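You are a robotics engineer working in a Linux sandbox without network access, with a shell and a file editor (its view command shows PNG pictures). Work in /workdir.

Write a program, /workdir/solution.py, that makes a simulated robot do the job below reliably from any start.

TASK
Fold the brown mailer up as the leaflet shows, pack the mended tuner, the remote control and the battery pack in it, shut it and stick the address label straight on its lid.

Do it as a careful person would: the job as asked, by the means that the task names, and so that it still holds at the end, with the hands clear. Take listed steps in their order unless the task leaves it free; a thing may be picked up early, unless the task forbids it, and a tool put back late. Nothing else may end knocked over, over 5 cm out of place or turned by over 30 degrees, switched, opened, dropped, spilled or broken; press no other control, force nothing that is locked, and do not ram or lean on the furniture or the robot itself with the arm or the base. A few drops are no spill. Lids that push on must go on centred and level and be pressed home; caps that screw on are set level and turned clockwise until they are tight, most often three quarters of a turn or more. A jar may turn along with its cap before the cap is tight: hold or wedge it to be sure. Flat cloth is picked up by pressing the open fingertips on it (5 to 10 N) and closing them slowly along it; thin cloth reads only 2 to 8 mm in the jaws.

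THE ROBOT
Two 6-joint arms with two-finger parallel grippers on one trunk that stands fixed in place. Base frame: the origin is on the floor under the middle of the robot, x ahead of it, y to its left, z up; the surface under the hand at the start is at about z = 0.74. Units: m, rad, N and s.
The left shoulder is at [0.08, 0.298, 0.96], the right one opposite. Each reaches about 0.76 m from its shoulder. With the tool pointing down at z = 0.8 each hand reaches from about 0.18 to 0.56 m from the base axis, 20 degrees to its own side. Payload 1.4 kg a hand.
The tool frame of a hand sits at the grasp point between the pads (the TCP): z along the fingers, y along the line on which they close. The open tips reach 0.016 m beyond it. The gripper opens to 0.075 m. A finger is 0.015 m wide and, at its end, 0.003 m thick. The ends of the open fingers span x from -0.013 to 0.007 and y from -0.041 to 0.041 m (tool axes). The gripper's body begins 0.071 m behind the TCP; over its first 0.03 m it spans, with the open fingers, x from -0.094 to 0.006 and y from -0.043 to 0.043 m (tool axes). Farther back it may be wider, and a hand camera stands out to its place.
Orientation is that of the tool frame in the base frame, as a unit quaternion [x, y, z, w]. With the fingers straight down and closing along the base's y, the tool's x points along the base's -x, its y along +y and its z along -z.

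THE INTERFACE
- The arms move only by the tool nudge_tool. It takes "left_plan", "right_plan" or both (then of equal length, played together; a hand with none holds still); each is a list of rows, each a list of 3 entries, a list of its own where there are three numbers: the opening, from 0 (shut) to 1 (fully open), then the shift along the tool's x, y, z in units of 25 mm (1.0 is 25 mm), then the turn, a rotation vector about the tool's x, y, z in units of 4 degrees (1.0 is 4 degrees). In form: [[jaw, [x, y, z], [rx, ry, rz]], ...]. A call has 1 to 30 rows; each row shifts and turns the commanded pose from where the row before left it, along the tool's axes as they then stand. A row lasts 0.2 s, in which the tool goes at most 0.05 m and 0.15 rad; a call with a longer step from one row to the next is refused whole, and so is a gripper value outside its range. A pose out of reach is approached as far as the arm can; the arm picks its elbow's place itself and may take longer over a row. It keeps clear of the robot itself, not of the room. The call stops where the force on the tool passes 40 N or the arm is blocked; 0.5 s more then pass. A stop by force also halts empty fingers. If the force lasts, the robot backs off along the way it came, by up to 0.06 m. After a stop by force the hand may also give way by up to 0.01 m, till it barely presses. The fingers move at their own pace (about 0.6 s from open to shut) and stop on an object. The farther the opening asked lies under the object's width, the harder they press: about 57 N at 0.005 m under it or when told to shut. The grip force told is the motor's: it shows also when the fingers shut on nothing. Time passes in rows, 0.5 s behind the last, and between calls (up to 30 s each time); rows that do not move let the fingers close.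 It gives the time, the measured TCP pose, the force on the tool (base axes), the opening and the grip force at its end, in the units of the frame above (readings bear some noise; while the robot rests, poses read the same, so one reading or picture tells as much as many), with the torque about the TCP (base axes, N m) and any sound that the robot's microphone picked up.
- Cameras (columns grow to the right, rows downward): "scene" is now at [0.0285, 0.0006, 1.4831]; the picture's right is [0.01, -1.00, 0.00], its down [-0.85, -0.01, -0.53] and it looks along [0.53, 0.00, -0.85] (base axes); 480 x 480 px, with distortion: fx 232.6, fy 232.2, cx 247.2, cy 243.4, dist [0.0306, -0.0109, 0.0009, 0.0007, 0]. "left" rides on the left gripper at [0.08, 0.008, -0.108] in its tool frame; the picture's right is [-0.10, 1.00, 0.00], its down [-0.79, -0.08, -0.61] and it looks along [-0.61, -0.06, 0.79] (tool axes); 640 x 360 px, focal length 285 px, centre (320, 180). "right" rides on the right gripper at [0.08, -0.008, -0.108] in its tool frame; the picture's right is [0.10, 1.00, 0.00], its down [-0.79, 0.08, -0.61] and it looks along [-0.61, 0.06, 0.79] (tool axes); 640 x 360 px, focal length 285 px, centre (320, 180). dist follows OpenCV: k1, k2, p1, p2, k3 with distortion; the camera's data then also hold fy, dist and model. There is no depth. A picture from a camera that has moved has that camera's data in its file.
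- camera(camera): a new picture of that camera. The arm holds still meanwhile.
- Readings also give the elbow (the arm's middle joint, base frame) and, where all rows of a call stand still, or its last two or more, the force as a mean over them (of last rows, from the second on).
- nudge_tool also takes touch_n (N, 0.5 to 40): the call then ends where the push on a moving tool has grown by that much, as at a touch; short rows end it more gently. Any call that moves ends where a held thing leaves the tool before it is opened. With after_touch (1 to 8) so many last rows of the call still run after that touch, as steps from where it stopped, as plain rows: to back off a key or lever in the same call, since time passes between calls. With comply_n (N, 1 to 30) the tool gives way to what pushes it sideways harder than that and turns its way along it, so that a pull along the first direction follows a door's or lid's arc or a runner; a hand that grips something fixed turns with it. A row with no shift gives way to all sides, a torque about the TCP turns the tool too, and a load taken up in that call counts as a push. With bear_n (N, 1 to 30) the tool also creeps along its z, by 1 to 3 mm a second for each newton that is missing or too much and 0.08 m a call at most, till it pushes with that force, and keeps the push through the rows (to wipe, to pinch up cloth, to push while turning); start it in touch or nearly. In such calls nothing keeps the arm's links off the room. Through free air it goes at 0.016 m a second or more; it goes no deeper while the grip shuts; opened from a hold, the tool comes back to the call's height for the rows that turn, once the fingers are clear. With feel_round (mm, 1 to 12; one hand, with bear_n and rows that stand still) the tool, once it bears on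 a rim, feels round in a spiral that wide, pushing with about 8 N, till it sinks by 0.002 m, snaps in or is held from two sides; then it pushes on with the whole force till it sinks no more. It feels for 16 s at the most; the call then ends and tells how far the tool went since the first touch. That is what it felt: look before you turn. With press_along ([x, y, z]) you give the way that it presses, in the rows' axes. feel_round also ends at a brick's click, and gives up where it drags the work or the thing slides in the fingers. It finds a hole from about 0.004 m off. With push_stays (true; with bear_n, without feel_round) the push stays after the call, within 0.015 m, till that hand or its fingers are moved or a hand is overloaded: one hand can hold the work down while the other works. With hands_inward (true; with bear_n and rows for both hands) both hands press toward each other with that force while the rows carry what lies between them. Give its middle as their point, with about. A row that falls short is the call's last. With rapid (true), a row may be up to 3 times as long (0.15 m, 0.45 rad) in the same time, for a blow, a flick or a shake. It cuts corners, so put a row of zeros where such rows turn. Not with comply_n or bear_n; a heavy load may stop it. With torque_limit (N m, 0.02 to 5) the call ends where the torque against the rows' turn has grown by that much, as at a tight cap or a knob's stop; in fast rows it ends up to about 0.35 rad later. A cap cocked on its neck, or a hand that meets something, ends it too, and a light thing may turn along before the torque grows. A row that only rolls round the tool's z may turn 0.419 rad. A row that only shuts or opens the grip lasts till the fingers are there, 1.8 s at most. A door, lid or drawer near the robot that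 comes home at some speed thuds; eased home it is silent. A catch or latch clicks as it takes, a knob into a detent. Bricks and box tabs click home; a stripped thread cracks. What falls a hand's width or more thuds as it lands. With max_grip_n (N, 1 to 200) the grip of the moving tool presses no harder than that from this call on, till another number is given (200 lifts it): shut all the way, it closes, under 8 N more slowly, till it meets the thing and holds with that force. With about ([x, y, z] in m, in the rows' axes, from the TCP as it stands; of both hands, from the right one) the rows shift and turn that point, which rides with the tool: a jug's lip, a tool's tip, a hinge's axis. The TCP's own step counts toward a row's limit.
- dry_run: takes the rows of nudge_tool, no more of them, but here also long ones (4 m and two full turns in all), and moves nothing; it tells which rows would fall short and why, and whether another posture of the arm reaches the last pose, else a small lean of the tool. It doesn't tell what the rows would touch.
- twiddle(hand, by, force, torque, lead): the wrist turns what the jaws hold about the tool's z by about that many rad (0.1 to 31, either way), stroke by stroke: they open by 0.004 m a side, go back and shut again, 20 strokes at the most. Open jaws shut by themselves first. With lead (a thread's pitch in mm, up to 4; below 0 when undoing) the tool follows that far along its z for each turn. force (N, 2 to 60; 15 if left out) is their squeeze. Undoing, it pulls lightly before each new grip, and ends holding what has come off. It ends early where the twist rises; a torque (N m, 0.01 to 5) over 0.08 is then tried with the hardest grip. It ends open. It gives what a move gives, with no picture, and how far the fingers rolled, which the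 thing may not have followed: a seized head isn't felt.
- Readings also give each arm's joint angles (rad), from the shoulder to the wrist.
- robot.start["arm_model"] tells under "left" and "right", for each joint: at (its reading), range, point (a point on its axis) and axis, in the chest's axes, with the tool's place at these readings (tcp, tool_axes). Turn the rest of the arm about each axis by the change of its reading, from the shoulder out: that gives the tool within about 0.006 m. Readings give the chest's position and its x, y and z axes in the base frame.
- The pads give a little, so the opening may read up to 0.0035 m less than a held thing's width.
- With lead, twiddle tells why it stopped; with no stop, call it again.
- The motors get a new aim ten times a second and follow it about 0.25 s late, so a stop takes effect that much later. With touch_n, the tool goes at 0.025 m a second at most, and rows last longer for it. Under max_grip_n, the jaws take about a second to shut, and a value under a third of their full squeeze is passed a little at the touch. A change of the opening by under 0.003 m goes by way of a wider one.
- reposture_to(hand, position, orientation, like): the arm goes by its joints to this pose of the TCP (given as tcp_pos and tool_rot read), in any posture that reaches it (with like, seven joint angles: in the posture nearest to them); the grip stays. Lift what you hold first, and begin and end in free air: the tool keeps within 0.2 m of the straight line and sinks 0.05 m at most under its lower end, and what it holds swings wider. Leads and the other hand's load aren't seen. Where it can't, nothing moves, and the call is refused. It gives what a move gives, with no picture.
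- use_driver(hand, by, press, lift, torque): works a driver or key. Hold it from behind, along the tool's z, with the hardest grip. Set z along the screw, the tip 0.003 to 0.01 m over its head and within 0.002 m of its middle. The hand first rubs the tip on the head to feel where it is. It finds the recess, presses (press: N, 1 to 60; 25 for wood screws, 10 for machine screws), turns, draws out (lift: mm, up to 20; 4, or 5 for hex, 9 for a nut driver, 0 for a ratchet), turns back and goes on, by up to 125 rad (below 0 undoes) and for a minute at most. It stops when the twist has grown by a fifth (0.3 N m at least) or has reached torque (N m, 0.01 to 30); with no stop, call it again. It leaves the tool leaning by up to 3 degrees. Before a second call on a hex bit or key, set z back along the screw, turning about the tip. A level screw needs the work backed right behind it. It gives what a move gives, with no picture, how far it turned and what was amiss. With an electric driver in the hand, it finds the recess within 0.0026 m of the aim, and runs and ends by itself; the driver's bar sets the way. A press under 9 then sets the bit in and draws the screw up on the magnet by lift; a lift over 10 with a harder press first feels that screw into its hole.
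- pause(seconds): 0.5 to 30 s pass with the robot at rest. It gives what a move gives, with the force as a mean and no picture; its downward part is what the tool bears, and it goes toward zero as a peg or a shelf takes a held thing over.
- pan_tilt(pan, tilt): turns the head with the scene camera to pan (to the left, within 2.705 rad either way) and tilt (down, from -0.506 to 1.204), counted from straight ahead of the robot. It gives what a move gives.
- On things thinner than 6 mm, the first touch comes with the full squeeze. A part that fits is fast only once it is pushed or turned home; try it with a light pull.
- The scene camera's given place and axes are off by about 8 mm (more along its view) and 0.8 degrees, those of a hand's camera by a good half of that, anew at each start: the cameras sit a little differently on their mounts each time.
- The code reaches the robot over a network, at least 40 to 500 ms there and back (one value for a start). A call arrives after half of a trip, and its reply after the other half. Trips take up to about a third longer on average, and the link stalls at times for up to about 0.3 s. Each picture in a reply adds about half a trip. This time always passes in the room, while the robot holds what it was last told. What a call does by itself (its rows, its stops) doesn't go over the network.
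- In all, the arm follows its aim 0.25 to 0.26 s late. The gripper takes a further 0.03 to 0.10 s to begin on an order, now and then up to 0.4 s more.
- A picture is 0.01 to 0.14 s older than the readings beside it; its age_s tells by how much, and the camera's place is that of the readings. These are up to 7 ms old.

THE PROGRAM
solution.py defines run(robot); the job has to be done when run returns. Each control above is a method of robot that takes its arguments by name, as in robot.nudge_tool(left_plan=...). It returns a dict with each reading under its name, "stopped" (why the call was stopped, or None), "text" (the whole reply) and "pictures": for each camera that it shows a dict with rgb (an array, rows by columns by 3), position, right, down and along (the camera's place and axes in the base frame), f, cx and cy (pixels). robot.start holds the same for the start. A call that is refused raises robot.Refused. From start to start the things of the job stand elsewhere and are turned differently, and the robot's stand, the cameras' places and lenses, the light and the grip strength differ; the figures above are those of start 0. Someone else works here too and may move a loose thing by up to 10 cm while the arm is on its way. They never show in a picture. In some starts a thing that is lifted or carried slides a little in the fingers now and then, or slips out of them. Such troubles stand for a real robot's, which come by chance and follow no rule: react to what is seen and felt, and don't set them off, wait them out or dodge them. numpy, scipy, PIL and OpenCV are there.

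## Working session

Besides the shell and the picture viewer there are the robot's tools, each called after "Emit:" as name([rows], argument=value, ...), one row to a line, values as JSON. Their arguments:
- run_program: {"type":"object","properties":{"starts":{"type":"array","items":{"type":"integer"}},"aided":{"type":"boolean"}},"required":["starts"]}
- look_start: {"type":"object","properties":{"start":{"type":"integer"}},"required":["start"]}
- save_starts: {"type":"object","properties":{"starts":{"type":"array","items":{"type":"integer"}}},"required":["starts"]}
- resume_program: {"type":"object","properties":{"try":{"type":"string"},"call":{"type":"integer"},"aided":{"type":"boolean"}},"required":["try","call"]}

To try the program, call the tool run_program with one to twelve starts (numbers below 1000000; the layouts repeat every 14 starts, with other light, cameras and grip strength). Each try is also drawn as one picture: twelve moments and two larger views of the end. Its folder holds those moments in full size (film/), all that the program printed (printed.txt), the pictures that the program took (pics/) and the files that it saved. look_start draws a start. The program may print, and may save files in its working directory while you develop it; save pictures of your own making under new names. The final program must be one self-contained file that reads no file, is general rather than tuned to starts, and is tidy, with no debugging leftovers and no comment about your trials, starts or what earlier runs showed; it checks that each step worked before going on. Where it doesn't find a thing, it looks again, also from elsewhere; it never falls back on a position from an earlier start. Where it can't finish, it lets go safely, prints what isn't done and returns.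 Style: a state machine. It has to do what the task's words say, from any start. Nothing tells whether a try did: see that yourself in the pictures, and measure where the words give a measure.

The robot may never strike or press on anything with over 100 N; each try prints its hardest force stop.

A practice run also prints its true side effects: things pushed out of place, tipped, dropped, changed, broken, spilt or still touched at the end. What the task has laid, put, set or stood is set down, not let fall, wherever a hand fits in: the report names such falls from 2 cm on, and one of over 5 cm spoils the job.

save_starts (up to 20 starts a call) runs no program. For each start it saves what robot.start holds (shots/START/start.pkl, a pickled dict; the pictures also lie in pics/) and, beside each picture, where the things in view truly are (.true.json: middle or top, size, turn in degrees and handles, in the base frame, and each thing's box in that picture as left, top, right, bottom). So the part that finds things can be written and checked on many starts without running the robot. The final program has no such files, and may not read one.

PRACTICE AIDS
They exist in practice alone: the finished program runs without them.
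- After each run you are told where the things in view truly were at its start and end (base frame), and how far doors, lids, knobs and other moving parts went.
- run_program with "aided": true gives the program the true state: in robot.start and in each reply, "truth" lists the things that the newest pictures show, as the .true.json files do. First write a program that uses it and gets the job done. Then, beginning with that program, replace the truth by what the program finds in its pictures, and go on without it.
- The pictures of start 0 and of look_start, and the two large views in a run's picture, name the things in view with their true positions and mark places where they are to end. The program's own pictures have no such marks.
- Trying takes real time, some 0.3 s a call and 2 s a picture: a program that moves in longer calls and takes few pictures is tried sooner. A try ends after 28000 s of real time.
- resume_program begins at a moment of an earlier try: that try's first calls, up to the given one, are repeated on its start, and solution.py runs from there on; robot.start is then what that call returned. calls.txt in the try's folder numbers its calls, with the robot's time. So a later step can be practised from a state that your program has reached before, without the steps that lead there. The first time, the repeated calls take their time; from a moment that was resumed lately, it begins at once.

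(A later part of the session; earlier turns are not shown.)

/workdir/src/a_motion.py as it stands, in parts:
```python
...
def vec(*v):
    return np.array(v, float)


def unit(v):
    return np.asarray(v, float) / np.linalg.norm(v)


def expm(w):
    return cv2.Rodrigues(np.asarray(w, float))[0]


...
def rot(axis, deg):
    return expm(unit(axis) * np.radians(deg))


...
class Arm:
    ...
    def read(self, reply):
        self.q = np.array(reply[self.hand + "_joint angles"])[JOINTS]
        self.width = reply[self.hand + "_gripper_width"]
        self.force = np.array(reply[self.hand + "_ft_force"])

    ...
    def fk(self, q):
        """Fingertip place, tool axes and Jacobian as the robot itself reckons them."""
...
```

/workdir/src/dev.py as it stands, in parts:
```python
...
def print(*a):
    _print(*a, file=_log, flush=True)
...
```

Emit:
run_program(starts=[11,4,1], aided=true)

```text
start 11: the program ran to its end; ended at 204 s after 93 calls; force stops 0; side effects: none; picture: runs/011_start11/film.png
truly, at the start (base frame, m): brown mailer middle [0.386, -0.011, 0.741], turned -87.0 degrees; mended tuner middle [0.547, 0.233, 0.749], turned 5.0 degrees; brown mailer inside top [0.39, -0.011, 0.743], turned -87.0 degrees; remote control middle [0.358, 0.298, 0.748], turned -81.0 degrees; battery pack middle [0.706, 0.187, 0.748], turned -135.0 degrees; address label middle [0.378, -0.364, 0.815], turned -98.0 degrees; brown mailer right front ear middle [0.293, -0.145, 0.741], turned to -0.0 degrees (shut 90.0, open 0.0); brown mailer right outer wall middle [0.393, -0.151, 0.741], turned to -0.0 degrees (shut 90.0, open 0.0); brown mailer front wall middle [0.286, -0.016, 0.741], turned to 0.0 degrees (shut 90.0, open 0.0);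 brown mailer right wall top middle [0.395, -0.191, 0.741], turned to 0.0 degrees (shut 90.0, open 0.0); brown mailer right inner wall middle [0.397, -0.23, 0.741], turned to 0.0 degrees (shut 90.0, open 0.0); folded grey t-shirt middle [0.458, 0.511, 0.769], turned -89.0 degrees; brown mailer right back ear middle [0.491, -0.135, 0.741], turned to 0.0 degrees (shut 90.0, open 0.0); folded grey t-shirt middle [0.475, 0.516, 0.749], turned -91.0 degrees; brown mailer back wall middle [0.487, -0.006, 0.741], turned to 0.0 degrees (shut 90.0, open 0.0); brown mailer left front ear middle [0.281, 0.113, 0.741], turned to -0.0 degrees (shut 90.0, open 0.0)
truly, at the end (base frame, m): brown mailer middle [0.391, -0.008, 0.741], turned -87.0 degrees; mended tuner middle [0.547, 0.233, 0.749], turned 5.0 degrees; brown mailer inside top [0.395, -0.008, 0.743], turned -87.0 degrees; remote control middle [0.358, 0.298, 0.748], turned -81.0 degrees; battery pack middle [0.706, 0.187, 0.748], turned -135.0 degrees; address label middle [0.378, -0.364, 0.815], turned -98.0 degrees; label feeder middle [0.411, -0.368, 0.777], turned -98.0 degrees; folded grey t-shirt middle [0.458, 0.511, 0.769], turned -89.0 degrees; folded grey t-shirt middle [0.475, 0.516, 0.749], turned -91.0 degrees; brown mailer left inner wall middle [0.379, 0.21, 0.742], turned to -0.0 degrees (shut 90.0, open 0.0); brown mailer right inner wall middle [0.402, -0.227, 0.742], turned to -0.0 degrees (shut 90.0, open 0.0); brown mailer left wall top middle [0.381, 0.171, 0.742], turned to -0.0 degrees (shut 90.0, open 0.0); brown mailer right wall top middle [0.4, -0.188, 0.742], turned to 0.0 degrees (shut 90.0, open 0.0); brown mailer right front ear middle [0.298, -0.142, 0.742], turned to 0.0 degrees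 (shut 90.0, open 0.0); green t-shirt middle [0.628, -0.456, 0.763], its own corners (two of the hem, then the upper outer ends) [[0.696, -0.396, 0.746], [0.612, -0.477, 0.742], [0.585, -0.291, 0.741], [0.75, -0.364, 0.742]], the middle of its top edge [0.644, -0.32, 0.748], 21% lying open; brown mailer left front ear middle [0.285, 0.115, 0.742], turned to 0.0 degrees (shut 90.0, open 0.0)
truly, parts that move: brown mailer right front ear turns from 90 (shut) to 0 (open) degrees: -0 at the start, -0 to -0 on the way, 0 at the end; brown mailer right outer wall turns from 90 (shut) to 0 (open) degrees: -0 at the start, -0 to -0 on the way, 0 at the end; brown mailer front wall turns from 90 (shut) to 0 (open) degrees: 0 at the start, 0 to 0 on the way, 0 at the end; brown mailer right wall top turns from 90 (shut) to 0 (open) degrees: 0 at the start, 0 to 0 on the way, 0 at the end; brown mailer right inner wall turns from 90 (shut) to 0 (open) degrees: 0 at the start, 0 to 0 on the way, -0 at the end; brown mailer right back ear turns from 90 (shut) to 0 (open) degrees: 0 at the start, 0 to 0 on the way, 0 at the end; brown mailer back wall turns from 90 (shut) to 0 (open) degrees: 0 at the start, 0 to 0 on the way, 0 at the end; brown mailer left front ear turns from 90 (shut) to 0 (open) degrees: -0 at the start, -0 to -0 on the way, 0 at the end

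start 4: the program ran to its end; ended at 189 s after 93 calls; force stops 0; side effects: none; picture: runs/011_start4/film.png
truly, at the start (base frame, m): brown mailer middle [0.383, -0.06, 0.741], turned -77.0 degrees; mended tuner middle [0.509, 0.192, 0.749], turned -37.0 degrees; brown mailer inside top [0.387, -0.059, 0.743], turned -77.0 degrees; remote control middle [0.311, 0.248, 0.748], turned -95.0 degrees; battery pack middle [0.654, 0.279, 0.748], turned 46.0 degrees; address label middle [0.33, -0.402, 0.815], turned -108.0 degrees; label feeder middle [0.361, -0.412, 0.777], turned -108.0 degrees; folded grey t-shirt middle [0.409, 0.511, 0.769], turned -89.0 degrees; folded grey t-shirt middle [0.426, 0.516, 0.749], turned -91.0 degrees; brown mailer right inner wall middle [0.433, -0.274, 0.741], turned to 0.0 degrees (shut 90.0, open 0.0); brown mailer right front ear middle [0.316, -0.208, 0.741], turned to -0.0 degrees (shut 90.0, open 0.0); brown mailer right wall top middle [0.424, -0.235, 0.741], turned to 0.0 degrees (shut 90.0, open 0.0); white button middle [0.337, 0.739, 0.755], turned -90.0 degrees; brown mailer right outer wall middle [0.415, -0.197, 0.741], turned to -0.0 degrees (shut 90.0, open 0.0); green t-shirt middle [0.578, -0.456, 0.763], its own corners (two of the hem, then the upper outer ends) [[0.646, -0.397, 0.746], [0.562, -0.477, 0.742], [0.535, -0.291, 0.741], [0.7, -0.364, 0.742]], the middle of its top edge [0.594, -0.321, 0.748], 21% lying open; black socket collar middle [0.39, 0.755, 0.753], turned -90.0 degrees
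truly, at the end (base frame, m): brown mailer middle [0.382, -0.06, 0.742], turned -77.0 degrees; mended tuner middle [0.509, 0.192, 0.749], turned -37.0 degrees; brown mailer inside top [0.386, -0.059, 0.743], turned -77.0 degrees; remote control middle [0.311, 0.248, 0.748], turned -95.0 degrees; battery pack middle [0.654, 0.279, 0.748], turned 46.0 degrees; address label middle [0.33, -0.402, 0.815], turned -108.0 degrees; label feeder middle [0.361, -0.412, 0.777], turned -108.0 degrees; folded grey t-shirt middle [0.409, 0.511, 0.769], turned -89.0 degrees; folded grey t-shirt middle [0.426, 0.516, 0.749], turned -91.0 degrees; brown mailer right inner wall middle [0.431, -0.274, 0.742], turned to -0.0 degrees (shut 90.0, open 0.0); brown mailer right front ear middle [0.314, -0.208, 0.742], turned to 0.0 degrees (shut 90.0, open 0.0); brown mailer right wall top middle [0.423, -0.235, 0.741], turned to 0.0 degrees (shut 90.0, open 0.0); green t-shirt middle [0.578, -0.456, 0.763], its own corners (two of the hem, then the upper outer ends) [[0.646, -0.397, 0.746], [0.562, -0.477, 0.742], [0.535, -0.291, 0.741], [0.7, -0.364, 0.741]], the middle of its top edge [0.594, -0.321, 0.748], 21% lying open; brown mailer right outer wall middle [0.414, -0.197, 0.741], turned to -0.0 degrees (shut 90.0, open 0.0); black socket collar middle [0.39, 0.755, 0.753], turned -90.0 degrees; brown mailer left inner wall middle [0.333, 0.153, 0.742], turned to -0.0 degrees (shut 90.0, open 0.0)
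truly, parts that move: brown mailer right inner wall turns from 90 (shut) to 0 (open) degrees: 0 at the start, 0 to 0 on the way, -0 at the end; brown mailer right front ear turns from 90 (shut) to 0 (open) degrees: -0 at the start, -0 to -0 on the way, 0 at the end; brown mailer right wall top turns from 90 (shut) to 0 (open) degrees: 0 at the start, 0 to 0 on the way, 0 at the end; brown mailer right outer wall turns from 90 (shut) to 0 (open) degrees: -0 at the start, -0 to -0 on the way, -0 at the end; brown mailer left front ear turns from 90 (shut) to 0 (open) degrees: -0 at the start, -0.1 to -0 on the way, 0 at the end; brown mailer left outer wall turns from 90 (shut) to 0 (open) degrees: -0 at the start, -0 to -0 on the way, 0 at the end; brown mailer left wall top turns from 90 (shut) to 0 (open) degrees: 0 at the start, 0 to 0 on the way, -0 at the end; brown mailer left inner wall turns from 90 (shut) to 0 (open) degrees: 0 at the start, 0 to 0 on the way, -0 at the end

start 1: the program ran to its end; ended at 177 s after 92 calls; force stops 0; side effects: none; picture: runs/011_start1/film.png
truly, at the start (base frame, m): brown mailer middle [0.36, 0.023, 0.741], turned -110.0 degrees; mended tuner middle [0.29, 0.265, 0.749], turned -13.0 degrees; brown mailer inside top [0.364, 0.022, 0.743], turned -110.0 degrees; remote control middle [0.442, 0.327, 0.748], turned -100.0 degrees; battery pack middle [0.659, 0.235, 0.748], turned 19.0 degrees; address label middle [0.321, -0.304, 0.815], turned -121.0 degrees; brown mailer left front ear middle [0.313, 0.178, 0.741], turned to -0.0 degrees (shut 90.0, open 0.0); brown mailer right outer wall middle [0.312, -0.108, 0.741], turned to 0.0 degrees (shut 90.0, open 0.0); brown mailer right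 front ear middle [0.222, -0.063, 0.741], turned to -0.0 degrees (shut 90.0, open 0.0); brown mailer right wall top middle [0.298, -0.145, 0.741], turned to 0.0 degrees (shut 90.0, open 0.0); brown mailer left wall top middle [0.423, 0.192, 0.741], turned to 0.0 degrees (shut 90.0, open 0.0); brown mailer left outer wall middle [0.409, 0.154, 0.741], turned to -0.0 degrees (shut 90.0, open 0.0); brown mailer left inner wall middle [0.437, 0.228, 0.741], turned to 0.0 degrees (shut 90.0, open 0.0); brown mailer right inner wall middle [0.284, -0.182, 0.741], turned to 0.0 degrees (shut 90.0, open 0.0); brown mailer front wall middle [0.267, 0.058, 0.741], turned to 0.0 degrees (shut 90.0, open 0.0); brown mailer right back ear middle [0.408, -0.132, 0.741], turned to 0.0 degrees (shut 90.0, open 0.0)
truly, at the end (base frame, m): brown mailer middle [0.36, 0.023, 0.742], turned -110.0 degrees; mended tuner middle [0.29, 0.265, 0.749], turned -13.0 degrees; brown mailer inside top [0.364, 0.022, 0.743], turned -110.0 degrees; remote control middle [0.442, 0.327, 0.748], turned -100.0 degrees; battery pack middle [0.659, 0.235, 0.748], turned 19.0 degrees; address label middle [0.321, -0.304, 0.815], turned -121.0 degrees; label feeder middle [0.35, -0.321, 0.777], turned -121.0 degrees; folded grey t-shirt middle [0.459, 0.561, 0.769], turned -89.0 degrees; folded grey t-shirt middle [0.476, 0.566, 0.749], turned -91.0 degrees; brown mailer right inner wall middle [0.284, -0.182, 0.742], turned to 0.0 degrees (shut 90.0, open 0.0); brown mailer left front ear middle [0.312, 0.178, 0.742], turned to 0.0 degrees (shut 90.0, open 0.0); brown mailer left inner wall middle [0.437, 0.228, 0.742], turned to -0.0 degrees (shut 90.0, open 0.0); brown mailer left wall top middle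 [0.423, 0.191, 0.742], turned to -0.0 degrees (shut 90.0, open 0.0); brown mailer right wall top middle [0.298, -0.146, 0.742], turned to 0.0 degrees (shut 90.0, open 0.0); brown mailer left outer wall middle [0.409, 0.154, 0.742], turned to 0.0 degrees (shut 90.0, open 0.0); green t-shirt middle [0.628, -0.406, 0.763], its own corners (two of the hem, then the upper outer ends) [[0.696, -0.347, 0.746], [0.612, -0.427, 0.742], [0.585, -0.241, 0.741], [0.75, -0.314, 0.742]], the middle of its top edge [0.644, -0.271, 0.748], 21% lying open
truly, parts that move: brown mailer left front ear turns from 90 (shut) to 0 (open) degrees: -0 at the start, -0 to -0 on the way, 0 at the end; brown mailer right outer wall turns from 90 (shut) to 0 (open) degrees: 0 at the start, 0 to 0 on the way, 0 at the end; brown mailer right front ear turns from 90 (shut) to 0 (open) degrees: -0 at the start, -0 to -0 on the way, 0 at the end; brown mailer right wall top turns from 90 (shut) to 0 (open) degrees: 0 at the start, 0 to 0 on the way, 0 at the end; brown mailer left wall top turns from 90 (shut) to 0 (open) degrees: 0 at the start, 0 to 0 on the way, -0 at the end; brown mailer left outer wall turns from 90 (shut) to 0 (open) degrees: -0 at the start, -0 to -0 on the way, 0 at the end; brown mailer left inner wall turns from 90 (shut) to 0 (open) degrees: 0 at the start, 0 to 0 on the way, -0 at the end; brown mailer right inner wall turns from 90 (shut) to 0 (open) degrees: 0 at the start, 0 to 0 on the way, 0 at the end
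```

```bash
cd /workdir; cat > src/b_cam.py <<'EOF'


# ---------------------------------------------------------------- pictures

class View:
    """A picture with its camera; p and R (columns right, down, along) may be corrected afterwards."""

    def __init__(self, picture):
        self.rgb = np.asarray(picture["rgb"], np.uint8)
        self.p = np.array(picture["position"], float)
        self.R = Rotation.from_matrix(np.array([picture[k] for k in ("right", "down", "along")]).T).as_matrix()
        self.f = vec(picture["f"], picture.get("fy", picture["f"]))
        self.c = vec(picture["cx"], picture["cy"]) - 0.5
        self.dist = np.array(picture.get("dist", np.zeros(5)), float)
        self.size = self.rgb.shape[1::-1]

    def project(self, points, p=None, R=None):
        local = (np.asarray(points) - (self.p if p is None else p)) @ (self.R if R is None else R)
        depth = np.maximum(local[..., 2], 1e-3)
        x, y = np.clip(local[..., 0] / depth, -2, 2), np.clip(local[..., 1] / depth, -2, 2)
        k1, k2, p1, p2, _ = self.dist
        r2 = np.minimum(x * x + y * y, 2.5)
        gain = 1 + k1 * r2 + k2 * r2 * r2
        xd = x * gain + 2 * p1 * x * y + p2 * (r2 + 2 * x * x)
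        yd = y * gain + p1 * (r2 + 2 * y * y) + 2 * p2 * x * y
        return np.stack([xd, yd], -1) * self.f + self.c

    def rays(self, pixels):
        K = np.array([[self.f[0], 0, self.c[0]], [0, self.f[1], self.c[1]], [0, 0, 1]])
        xy = cv2.undistortPoints(np.asarray(pixels, float).reshape(-1, 1, 2), K, self.dist).reshape(-1, 2)
        return np.c_[xy, np.ones(len(xy))] @ self.R.T

    def on_level(self, pixels, z):
        rays = self.rays(pixels)
        return self.p + rays * ((z - self.p[2]) / rays[:, 2:])

    def inside(self, pixels, margin=0):
        return ((pixels >= margin) & (pixels <= np.array(self.size) - 1 - margin)).all(-1)

    def warp(self, points, image=None):
        """The picture's colours at a grid of points."""
        uv = self.project(points).astype(np.float32)
        return cv2.remap(self.rgb if image is None else image, uv[..., 0], uv[..., 1], cv2.INTER_LINEAR)
EOF
cat > t_rect.py <<'EOF'
import pickle
exec(open('src/a_motion.py').read()+open('src/b_cam.py').read())
D=pickle.load(open('runs/011_start4/cal.pkl','rb'))
t=D['truth']['brown mailer'];o=vec(*t['centre'][:2],0.743);B=rot(Z,t['yaw']+90)
u,v=np.meshgrid(np.arange(0.35,-0.16,-0.0014),np.arange(0.28,-0.28,-0.0014),indexing='ij')
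G=o+np.stack([u,v,0*u],-1)@B.T
ims=[View(D['scene'][1]).warp(G)]+[View(s[3]).warp(G) for s in D['shots'][:11]]
im=np.vstack([np.hstack(ims[i:i+4]) for i in range(0,12,4)])
cv2.imwrite('v/a.png',im[...,::-1])
EOF
python3 t_rect.py
```

```text
(no output)
```

View /workdir/v/a.png

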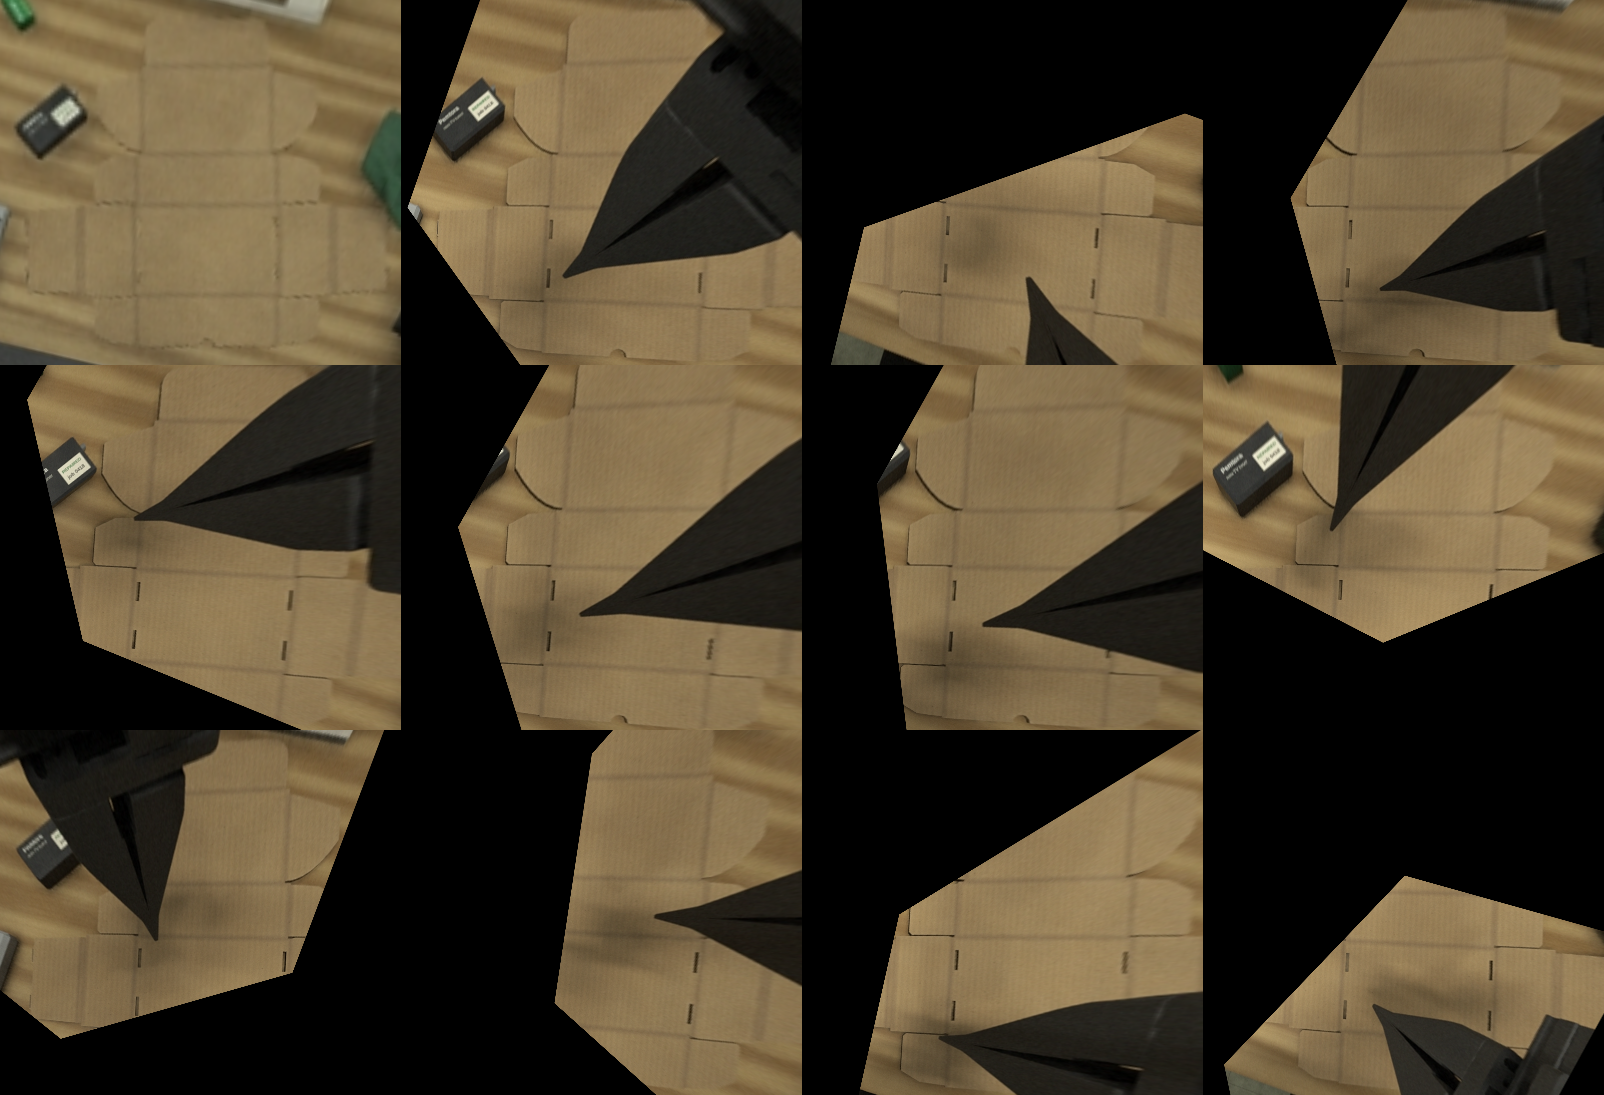

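```bash
cd /workdir; cat > src/c_blank.py <<'EOF'


# ---------------------------------------------------------------- the flat blank
# The mailer's own axes: u from the front wall to the lid, v to the left, origin under the middle of its floor.

CARD = 0.003


def crease_list():
    """The creases of the flat blank: two ends and the width of the dark band."""
    lines = [((u, -half), (u, half), 0.006) for u, half in ((-0.064, 0.096), (0.064, 0.096), (0.1377, 0.088), (0.262, 0.084))]
    for s in (1, -1):
        lines += [((-0.058, s * 0.103), (0.058, s * 0.103), 0.006), ((-0.056, s * 0.18), (0.056, s * 0.18), 0.012),
                  ((-0.126, s * 0.1002), (-0.072, s * 0.1002), 0.006), ((0.072, s * 0.1002), (0.126, s * 0.1002), 0.006),
                  ((0.146, s * 0.092), (0.254, s * 0.092), 0.006)]
    return lines


def crease_pieces(length):
    """The creases cut in short pieces: middles, directions, widths."""
    pieces = []
    for a, b, width in crease_list():
        a, b = vec(*a, CARD), vec(*b, CARD)
        n = max(1, round(np.linalg.norm(b - a) / length))
        pieces += [(a + (b - a) * (i + 0.5) / n, unit(b - a), width) for i in range(n)]
    return [np.array(column) for column in zip(*pieces)]


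class Frame:
    def __init__(self, origin, yaw):
        self.o, self.yaw, self.R = np.array(origin, float), yaw, rot(Z, yaw)

    def out(self, points):
        return self.o + np.asarray(points, float) @ self.R.T

    def into(self, points):
        return (np.asarray(points, float) - self.o) @ self.R


def brownness(rgb):
    """Where a picture shows card or wood."""
    r, g, b = cv2.GaussianBlur(rgb, (0, 0), 1.0).astype(np.float32).transpose(2, 0, 1) + 1
    return (r > 1.25 * b) & (r > 1.02 * g) & (g > 1.1 * b) & (r > 55)


def log_grey(view):
    """Log brightness; not a number where the picture is not brown."""
    grey = np.log(view.rgb.astype(np.float32) @ np.float32([0.35, 0.55, 0.1]) + 4)
    grey[~ndimage.binary_erosion(brownness(view.rgb))] = np.nan
    return grey


def darkness_map(view, frame, us, vs, step):
    """Narrow dark bands, seen from above on a grid in a frame."""
    u, v = np.meshgrid(np.arange(*us, step), np.arange(*vs, step), indexing="ij")
    points = frame.out(np.stack([u, v, np.full_like(u, CARD)], -1))
    grey = view.warp(points, log_grey(view))
    known = np.isfinite(grey) & view.inside(view.project(points), 2)
    grey, weight = np.where(known, grey, 0).astype(np.float32), known.astype(np.float32)

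    def blur(size):
        return cv2.GaussianBlur(grey, (0, 0), size / step) / (cv2.GaussianBlur(weight, (0, 0), size / step) + 1e-6)

    return np.clip(blur(0.006) - blur(0.002), -0.03, 0.03) * weight


def match_creases(view, near, reach, turns):
    """The blank's frame by a search within reach of near, and how well the creases match there."""
    step, us, vs = 0.002, vec(-0.13, 0.28), vec(-0.2, 0.2)
    shape = (len(np.arange(*us, step)), len(np.arange(*vs, step)))
    drawn, card = np.zeros(shape, np.float32), np.zeros(shape, np.float32)

    def cell(p):
        return round((p[1] - vs[0]) / step), round((p[0] - us[0]) / step)

    for a, b, width in crease_list():
        cv2.line(drawn, cell(a), cell(b), 1.0, round(width / step) - 1)
    for a, b in (((-0.125, -0.14), (0.125, 0.14)), ((-0.055, -0.2), (0.055, 0.2)), ((0.1, -0.1), (0.28, 0.1))):
        cv2.rectangle(card, cell(a), cell(b), 1.0, -1)
    pattern = (cv2.GaussianBlur(drawn, (0, 0), 1.2) - cv2.GaussianBlur(drawn, (0, 0), 3.5)) * card
    best = (-1.0, near)
    for turn in turns:
        frame = Frame(near.o, near.yaw + turn)
        dark = darkness_map(view, frame, us + [-reach, reach], vs + [-reach, reach], step)
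        energy = cv2.matchTemplate(dark * dark, card, cv2.TM_CCORR) + 2e-5 * card.sum()
        score = cv2.matchTemplate(dark, pattern, cv2.TM_CCORR) / np.sqrt(energy * (pattern ** 2).sum())
        i, j = np.unravel_index(score.argmax(), score.shape)
        if score[i, j] > best[0]:
            best = (score[i, j], Frame(frame.out([i * step - reach, j * step - reach, 0]), frame.yaw))
    return best[1], best[0]


def find_creases(view, frame, reach, length=0.02):
    """Pieces of crease near where a frame puts them: their middles and directions, and the pixels where they are seen."""
    middles, ways, widths = crease_pieces(length)
    across = np.cross(Z, ways)
    step = 0.0005
    offsets = np.arange(-reach - 0.014, reach + 0.0141, step)
    along = np.linspace(-0.45, 0.45, 15) * length
    points = frame.out(middles[:, None, None] + along[None, :, None, None] * ways[:, None, None]
                       + offsets[None, None, :, None] * across[:, None, None])
    flat = points.reshape(-1, len(offsets), 3)
    grey = np.where(view.inside(view.project(flat), 2), view.warp(flat, log_grey(view)), np.nan)
    profiles = grey.reshape(points.shape[:3]).mean(1)
    found = []
    for middle, way, side, width, profile in zip(middles, ways, across, widths, profiles):
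        gap = round((0.5 * width + 0.0025) / step)
        smooth = ndimage.gaussian_filter1d(profile, 0.2 * width / step, truncate=2)
        dip = (np.roll(smooth, gap) + np.roll(smooth, -gap)) / 2 - smooth
        dip = np.where(np.isfinite(dip) & (np.abs(offsets) <= reach), dip, -1)
        k = dip.argmax()
        if 0.025 < dip[k] < 0.2 and min(dip[k - 1], dip[k + 1]) > -1:
            found.append((middle, way, view.project(frame.out(middle + offsets[k] * side))))
    return [np.array(column) for column in zip(*found)] if found else [np.zeros((0, 3)), np.zeros((0, 3)), np.zeros((0, 2))]


def line_misses(view, frame, seen, p=None, R=None):
    """By how many pixels the seen pieces lie beside their lines."""
    middles, ways, pixels = seen
    a = view.project(frame.out(middles), p, R)
    d = view.project(frame.out(middles + 0.002 * ways), p, R) - a
    return (d[:, 0] * (pixels - a)[:, 1] - d[:, 1] * (pixels - a)[:, 0]) / (np.linalg.norm(d, axis=1) + 1e-9)
EOF
cat > t_cal.py <<'EOF'
import pickle,time
exec(''.join(open(f'src/{f}.py').read() for f in('a_motion','b_cam','c_blank')))
np.set_printoptions(precision=1,suppress=True,linewidth=200)
acc=[];OUT={}
for st in (4,1):
  D=pickle.load(open(f'runs/011_start{st}/cal.pkl','rb'))
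  T=D['truth'];t=T['brown mailer']
  d=vec(*T['brown mailer left inner wall']['centre'])-T['brown mailer right inner wall']['centre']
  F=Frame([*t['centre'][:2],0.74],np.degrees(np.arctan2(-d[0],d[1])))
  V=View(D['scene'][1]);t0=time.time()
  f,sc=match_creases(V,Frame([0.35,0,0.74],0),0.2,np.arange(-40,41,2));print('scene',(f.o-F.o)*1000,f.yaw-F.yaw,sc,time.time()-t0)
  OUT[st]=[]
  for h,q,way,pic in D['shots']:
    V=View(pic);p0,R0=V.p.copy(),V.R.copy()
    f,sc=match_creases(V,F,0.03,np.arange(-6,6.1,1.5))
    x=np.zeros(6)
    for k,reach in enumerate((0.008,0.005,0.003,0.002)):
        seen=find_creases(V,f if k==0 else F,reach)
        r=least_squares(lambda x:np.r_[line_misses(V,F,seen,p0+x[:3],expm(x[3:])@R0),x[:3]/0.03,x[3:]/0.1],x,loss='soft_l1' if k<2 else 'cauchy',f_scale=0.7)
        x=r.x;V.p,V.R=p0+x[:3],expm(x[3:])@R0
    a=Arm(D['start'],h);pt,Rt,_=a.fk(q)
    tip=V.p+expm(x[3:])@(pt-p0)
    print(h[0],q,'%.2f'%sc,len(seen[0]),'%.2f'%np.median(abs(r.fun[:-6])),'tip',(tip-pt)*1000,'rot',np.degrees(x[3:]),'tool',np.degrees(Rt.T@x[3:]))
    OUT[st].append((h,q,way,pic,seen,F.o,F.yaw,D['start']))
    u,v=np.meshgrid(np.arange(0.34,-0.15,-0.0005),np.arange(0.27,-0.0001,-0.0005),indexing='ij')
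    for s in (1,-1):
        G=F.out(np.stack([u,s*v,0*u+0.003],-1));im=V.warp(G);px=V.project(G)
        ok=V.inside(px,2)&(np.linalg.norm(G-V.p,axis=-1)<0.33)&((px[...,1]<125)|(abs(px[...,0]-320)>150))
        acc.append((im,ok))
pickle.dump(OUT,open('/tmp/seen.pkl','wb'))
S=sum(im*ok[...,None].astype(np.float32) for im,ok in acc)/(sum(ok*1. for im,ok in acc)[...,None]+1e-6)
S=np.clip((S-70)*2.2+20,0,255).astype(np.uint8).transpose(1,0,2)[:,::-1].copy()
S=cv2.resize(S,None,fx=2,fy=2,interpolation=cv2.INTER_CUBIC)
cv2.imwrite('v/a.png',S[...,::-1])
EOF
python3 t_cal.py | sed -n '1,16p;30,37p'
```

```text
Traceback (most recent call last):
  File "/workdir/t_cal.py", line 8, in <module>
    d=vec(*T['brown mailer left inner wall']['centre'])-T['brown mailer right inner wall']['centre']
           ~^^^^^^^^^^^^^^^^^^^^^^^^^^^^^^^^
KeyError: 'brown mailer left inner wall'
```

View /workdir/v/a.png

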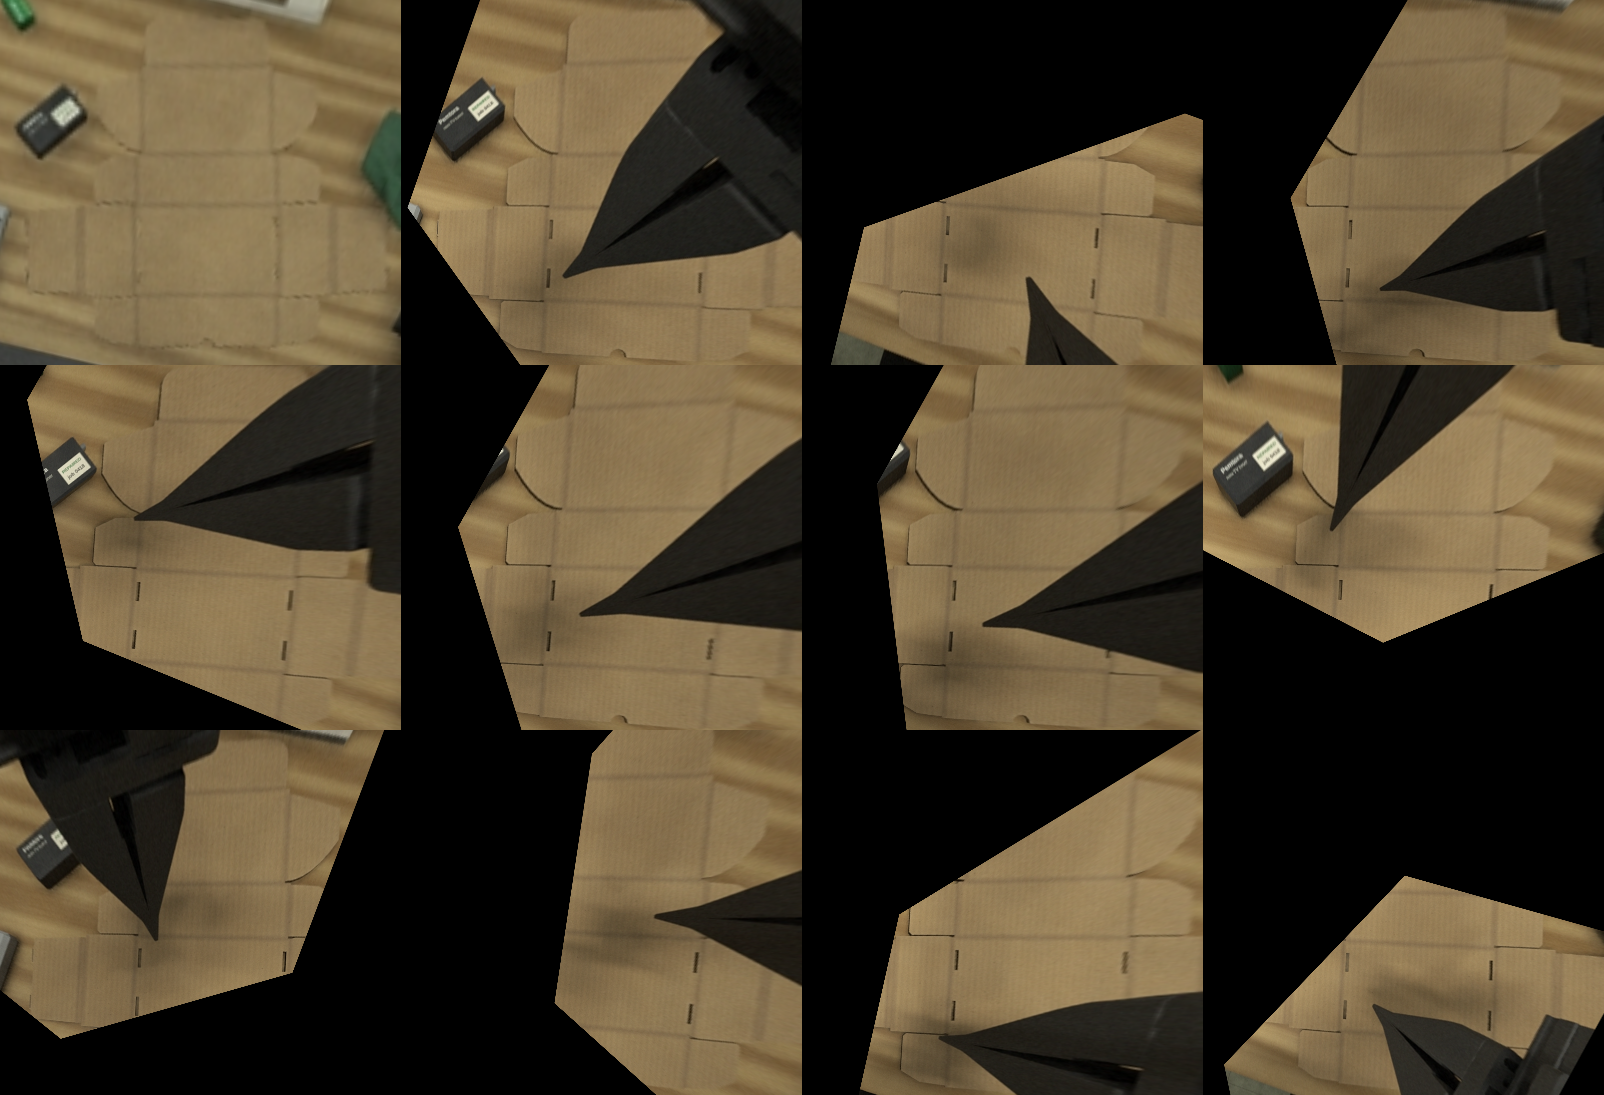

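```bash
cd /workdir && ls && wc -l src/* && cat src/a_motion.py
```

```text
last.sh
mock.py
mont.py
pics
runs
shots
solution.py
src
start0
t_cal.py
t_rect.py
v
  209 src/a_motion.py
   43 src/b_cam.py
  122 src/c_blank.py
   32 src/dev.py
   52 src/exp1.py
   54 src/exp2.py
   23 src/exp3.py
   30 src/exp4.py
   37 src/exp5.py
   28 src/exp6.py
   45 src/kin.py
  675 total
import numpy as np
import cv2
from scipy import ndimage
from scipy.optimize import least_squares
from scipy.spatial.transform import Rotation

# ---------------------------------------------------------------- geometry

X, Y, Z = np.eye(3)
HANDS = ("left", "right")
DOWN = np.diag([-1.0, 1.0, -1.0])
TIP = np.array([0.0, 0.0, 0.016])  # end of the fingers in the tool frame
JAW_MAX = 0.075


def vec(*v):
    return np.array(v, float)


def unit(v):
    return np.asarray(v, float) / np.linalg.norm(v)


def expm(w):
    return cv2.Rodrigues(np.asarray(w, float))[0]


def logm(R):
    return Rotation.from_matrix(R).as_rotvec()


def rot(axis, deg):
    return expm(unit(axis) * np.radians(deg))


def sind(deg):
    return np.sin(np.radians(deg))


def cosd(deg):
    return np.cos(np.radians(deg))


def wrap(deg, period=360.0):
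    return (deg + period / 2) % period - period / 2


def ori(yaw=0.0, pitch=0.0, roll=0.0):
    """Fingers down, leaned by pitch toward the heading yaw, then rolled about themselves."""
    return rot(Z, yaw) @ rot(Y, -pitch) @ DOWN @ rot(Z, roll)


class Failed(Exception):
    """A step did not work."""


# ---------------------------------------------------------------- arms

JOINTS = [0, 1, 3, 4, 5, 6]
STIFFNESS = vec(80, 80, 80, 10, 10, 10)  # N m / rad
LAG = vec(0, 0, 0, 0.45, 0.45, 0.45)  # rows by which the wrist follows later than the arm
LIMIT_MARGIN = 0.10


class Pose:
    """Where the fingertips are to be, the opening, and the force that they are to exert."""

    def __init__(self, p, R, jaw=0.0, push=(0, 0, 0)):
        self.p, self.R, self.jaw, self.push = np.array(p, float), R, jaw, np.array(push, float)

    def but(self, by=(0, 0, 0), jaw=None, push=(0, 0, 0)):
        return Pose(self.p + by, self.R, self.jaw if jaw is None else jaw, push)

    def toward(self, other, s):
        return Pose(self.p + s * (other.p - self.p), self.R @ expm(s * logm(self.R.T @ other.R)),
                    self.jaw + s * (other.jaw - self.jaw), self.push + s * (other.push - self.push))


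class Arm:
    def __init__(self, start, hand):
        model, chest = start["arm_model"][hand], np.array(start["chest position"])
        self.hand = hand
        self.side = 1 if hand == "left" else -1
        self.q0 = np.array(model["at"])[JOINTS]
        self.limits = np.array(model["range"])[JOINTS] + [LIMIT_MARGIN, -LIMIT_MARGIN]
        self.limits[2, 0] = 0.42  # the elbow stays bent
        self.points = np.array(model["point"])[JOINTS] + chest
        self.axes = np.array([unit(model["axis"][j]) for j in JOINTS])
        self.R0 = Rotation.from_matrix(np.array(model["tool_axes"]).T).as_matrix()
        self.p0 = np.array(model["tcp"]) + chest + self.R0 @ TIP
        self.read(start)
        self.sent = Pose(self.p0 - self.R0 @ TIP, self.R0, self.width)
        self.way = np.zeros(6)
        self.miss = 0.0
        self.q_goal = self.q.copy()
        self.goal = Pose(self.p0, self.R0, self.width)

    def read(self, reply):
        self.q = np.array(reply[self.hand + "_joint angles"])[JOINTS]
        self.width = reply[self.hand + "_gripper_width"]
        self.force = np.array(reply[self.hand + "_ft_force"])

    def aim_is_reading(self, reply):
        self.sent = Pose(reply[self.hand + "_tcp_pos"], Rotation.from_quat(reply[self.hand + "_tool_rot"]).as_matrix(), self.sent.jaw)

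    def fk(self, q):
        """Fingertip place, tool axes and Jacobian as the robot itself reckons them."""
        R, t = np.eye(3), np.zeros(3)
        points, axes = np.zeros((6, 3)), np.zeros((6, 3))
        for i in range(6):
            points[i], axes[i] = R @ self.points[i] + t, R @ self.axes[i]
            R = R @ expm(self.axes[i] * (q[i] - self.q0[i]))
            t = points[i] - R @ self.points[i]
        p = R @ self.p0 + t
        return p, R @ self.R0, np.vstack([np.cross(axes, p - points).T, axes.T])

    def true_fk(self, q):
        return self.fk(q)

    def solve(self, p, R, q=None):
        """Joint readings that bring the fingertips to a pose, and by how much they miss it."""
        q = (self.q_goal if q is None else q).copy()
        weight = vec(1, 1, 1, 0.1, 0.1, 0.1)
        for _ in range(60):
            pc, Rc, J = self.true_fk(q)
            e = weight * np.r_[p - pc, logm(R @ Rc.T)]
            J = weight[:, None] * J
            dq = np.linalg.solve(J.T @ J + 2e-5 * np.eye(6), J.T @ e)
            stuck = ((q <= self.limits[:, 0]) & (dq < 0)) | ((q >= self.limits[:, 1]) & (dq > 0))
            if stuck.any():
                J[:, stuck] = 0
                dq = np.linalg.solve(J.T @ J + 2e-5 * np.eye(6), J.T @ e)
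            if np.abs(dq).max() < 1e-4:
                break
            q = np.clip(q + dq * min(1.0, 0.3 / np.abs(dq).max()), *self.limits.T)
        return q, np.linalg.norm(e)

    def friction(self, q):
        """How far each joint trails its aim (rad); the shoulder's share grows with its load."""
        shoulder = np.clip(0.0165 + 0.016 * np.sin(q[1]), 0.010, 0.031)
        return vec(0.005, shoulder, 0.0175, 0.015, 0.0125, 0.0125)

    @property
    def now(self):
        return Pose(*self.true_fk(self.q)[:2], self.goal.jaw)

    def aims(self, poses, lead):
        """Aims for a run of poses; each joint's aim leads by its friction and by the push asked for."""
        aims, at = [], self.q.copy()
        for pose in poses:
            q, miss = self.solve(pose.p, pose.R)
            self.miss = max(self.miss, miss)
            moving = np.abs(q - at) > 0.002
            self.way = np.where(moving, np.sign(q - at), self.way)
            at = np.where(moving, q, at)
            give = self.fk(q)[2][:3].T @ pose.push / STIFFNESS
            aim = np.clip(q + lead * self.way * self.friction(q) + give + LAG * (q - self.q_goal), *(self.limits + [-0.03, 0.03]).T)
            p, R, _ = self.fk(aim)
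            aims.append(Pose(p - R @ TIP, R, pose.jaw))
            self.q_goal, self.goal = q, pose
        return aims

    def row(self, aim):
        shift = self.sent.R.T @ (aim.p - self.sent.p)
        turn = np.degrees(logm(self.sent.R.T @ aim.R))
        self.sent = aim
        return [float(np.clip(aim.jaw / JAW_MAX, 0, 1)), (shift / 0.025).tolist(), (turn / 4).tolist()]


def between(first, keys, shift, turn, load=np.inf):
    """Fills in steps between keys, each {arm: Pose}, so that none is longer than the bounds."""
    last, steps = dict(first), []
    for key in keys:
        n = 1
        for arm, pose in key.items():
            was = last[arm]
            size = max(np.linalg.norm(pose.p - was.p) / shift, np.linalg.norm(logm(was.R.T @ pose.R)) / turn,
                       np.linalg.norm(pose.push - was.push) / load)
            n = max(n, int(np.ceil(size - 1e-6)))
        steps += [{arm: was.toward(key.get(arm, was), i / n) for arm, was in last.items()} for i in range(1, n + 1)]
        last.update(key)
    return steps


class Body:
    def __init__(self, robot):
        self.robot = robot
        self.arms = {hand: Arm(robot.start, hand) for hand in HANDS}
        self.left, self.right = self.arms["left"], self.arms["right"]
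        self.reply = robot.start

    def take(self, reply):
        self.reply = reply
        for arm in self.arms.values():
            arm.read(reply)
            if "commanded pose is now the measured one" in reply["text"]:
                arm.aim_is_reading(reply)

    def move(self, *keys, speed=0.12, rest=1, lead=1.0, **options):
        """Goes through keys, each {arm: Pose}; the arms of one key arrive together."""
        arms = [arm for arm in self.arms.values() if any(arm in key for key in keys)]
        steps = between({arm: arm.goal for arm in arms}, keys, 0.2 * speed, min(0.1, 0.02 + speed), 2.5)
        steps += steps[-1:] * rest
        for i in range(0, len(steps), 26):
            aims = zip(*[arm.aims([step[arm] for step in steps[i:i + 26]], lead) for arm in arms])
            aims = between({arm: arm.sent for arm in arms}, [dict(zip(arms, aim)) for aim in aims], 0.049, 0.148)
            for j in range(0, len(aims), 30):
                plans = {arm.hand + "_plan": [arm.row(aim[arm]) for aim in aims[j:j + 30]] for arm in arms}
                self.take(self.robot.nudge_tool(**plans, **options))
```

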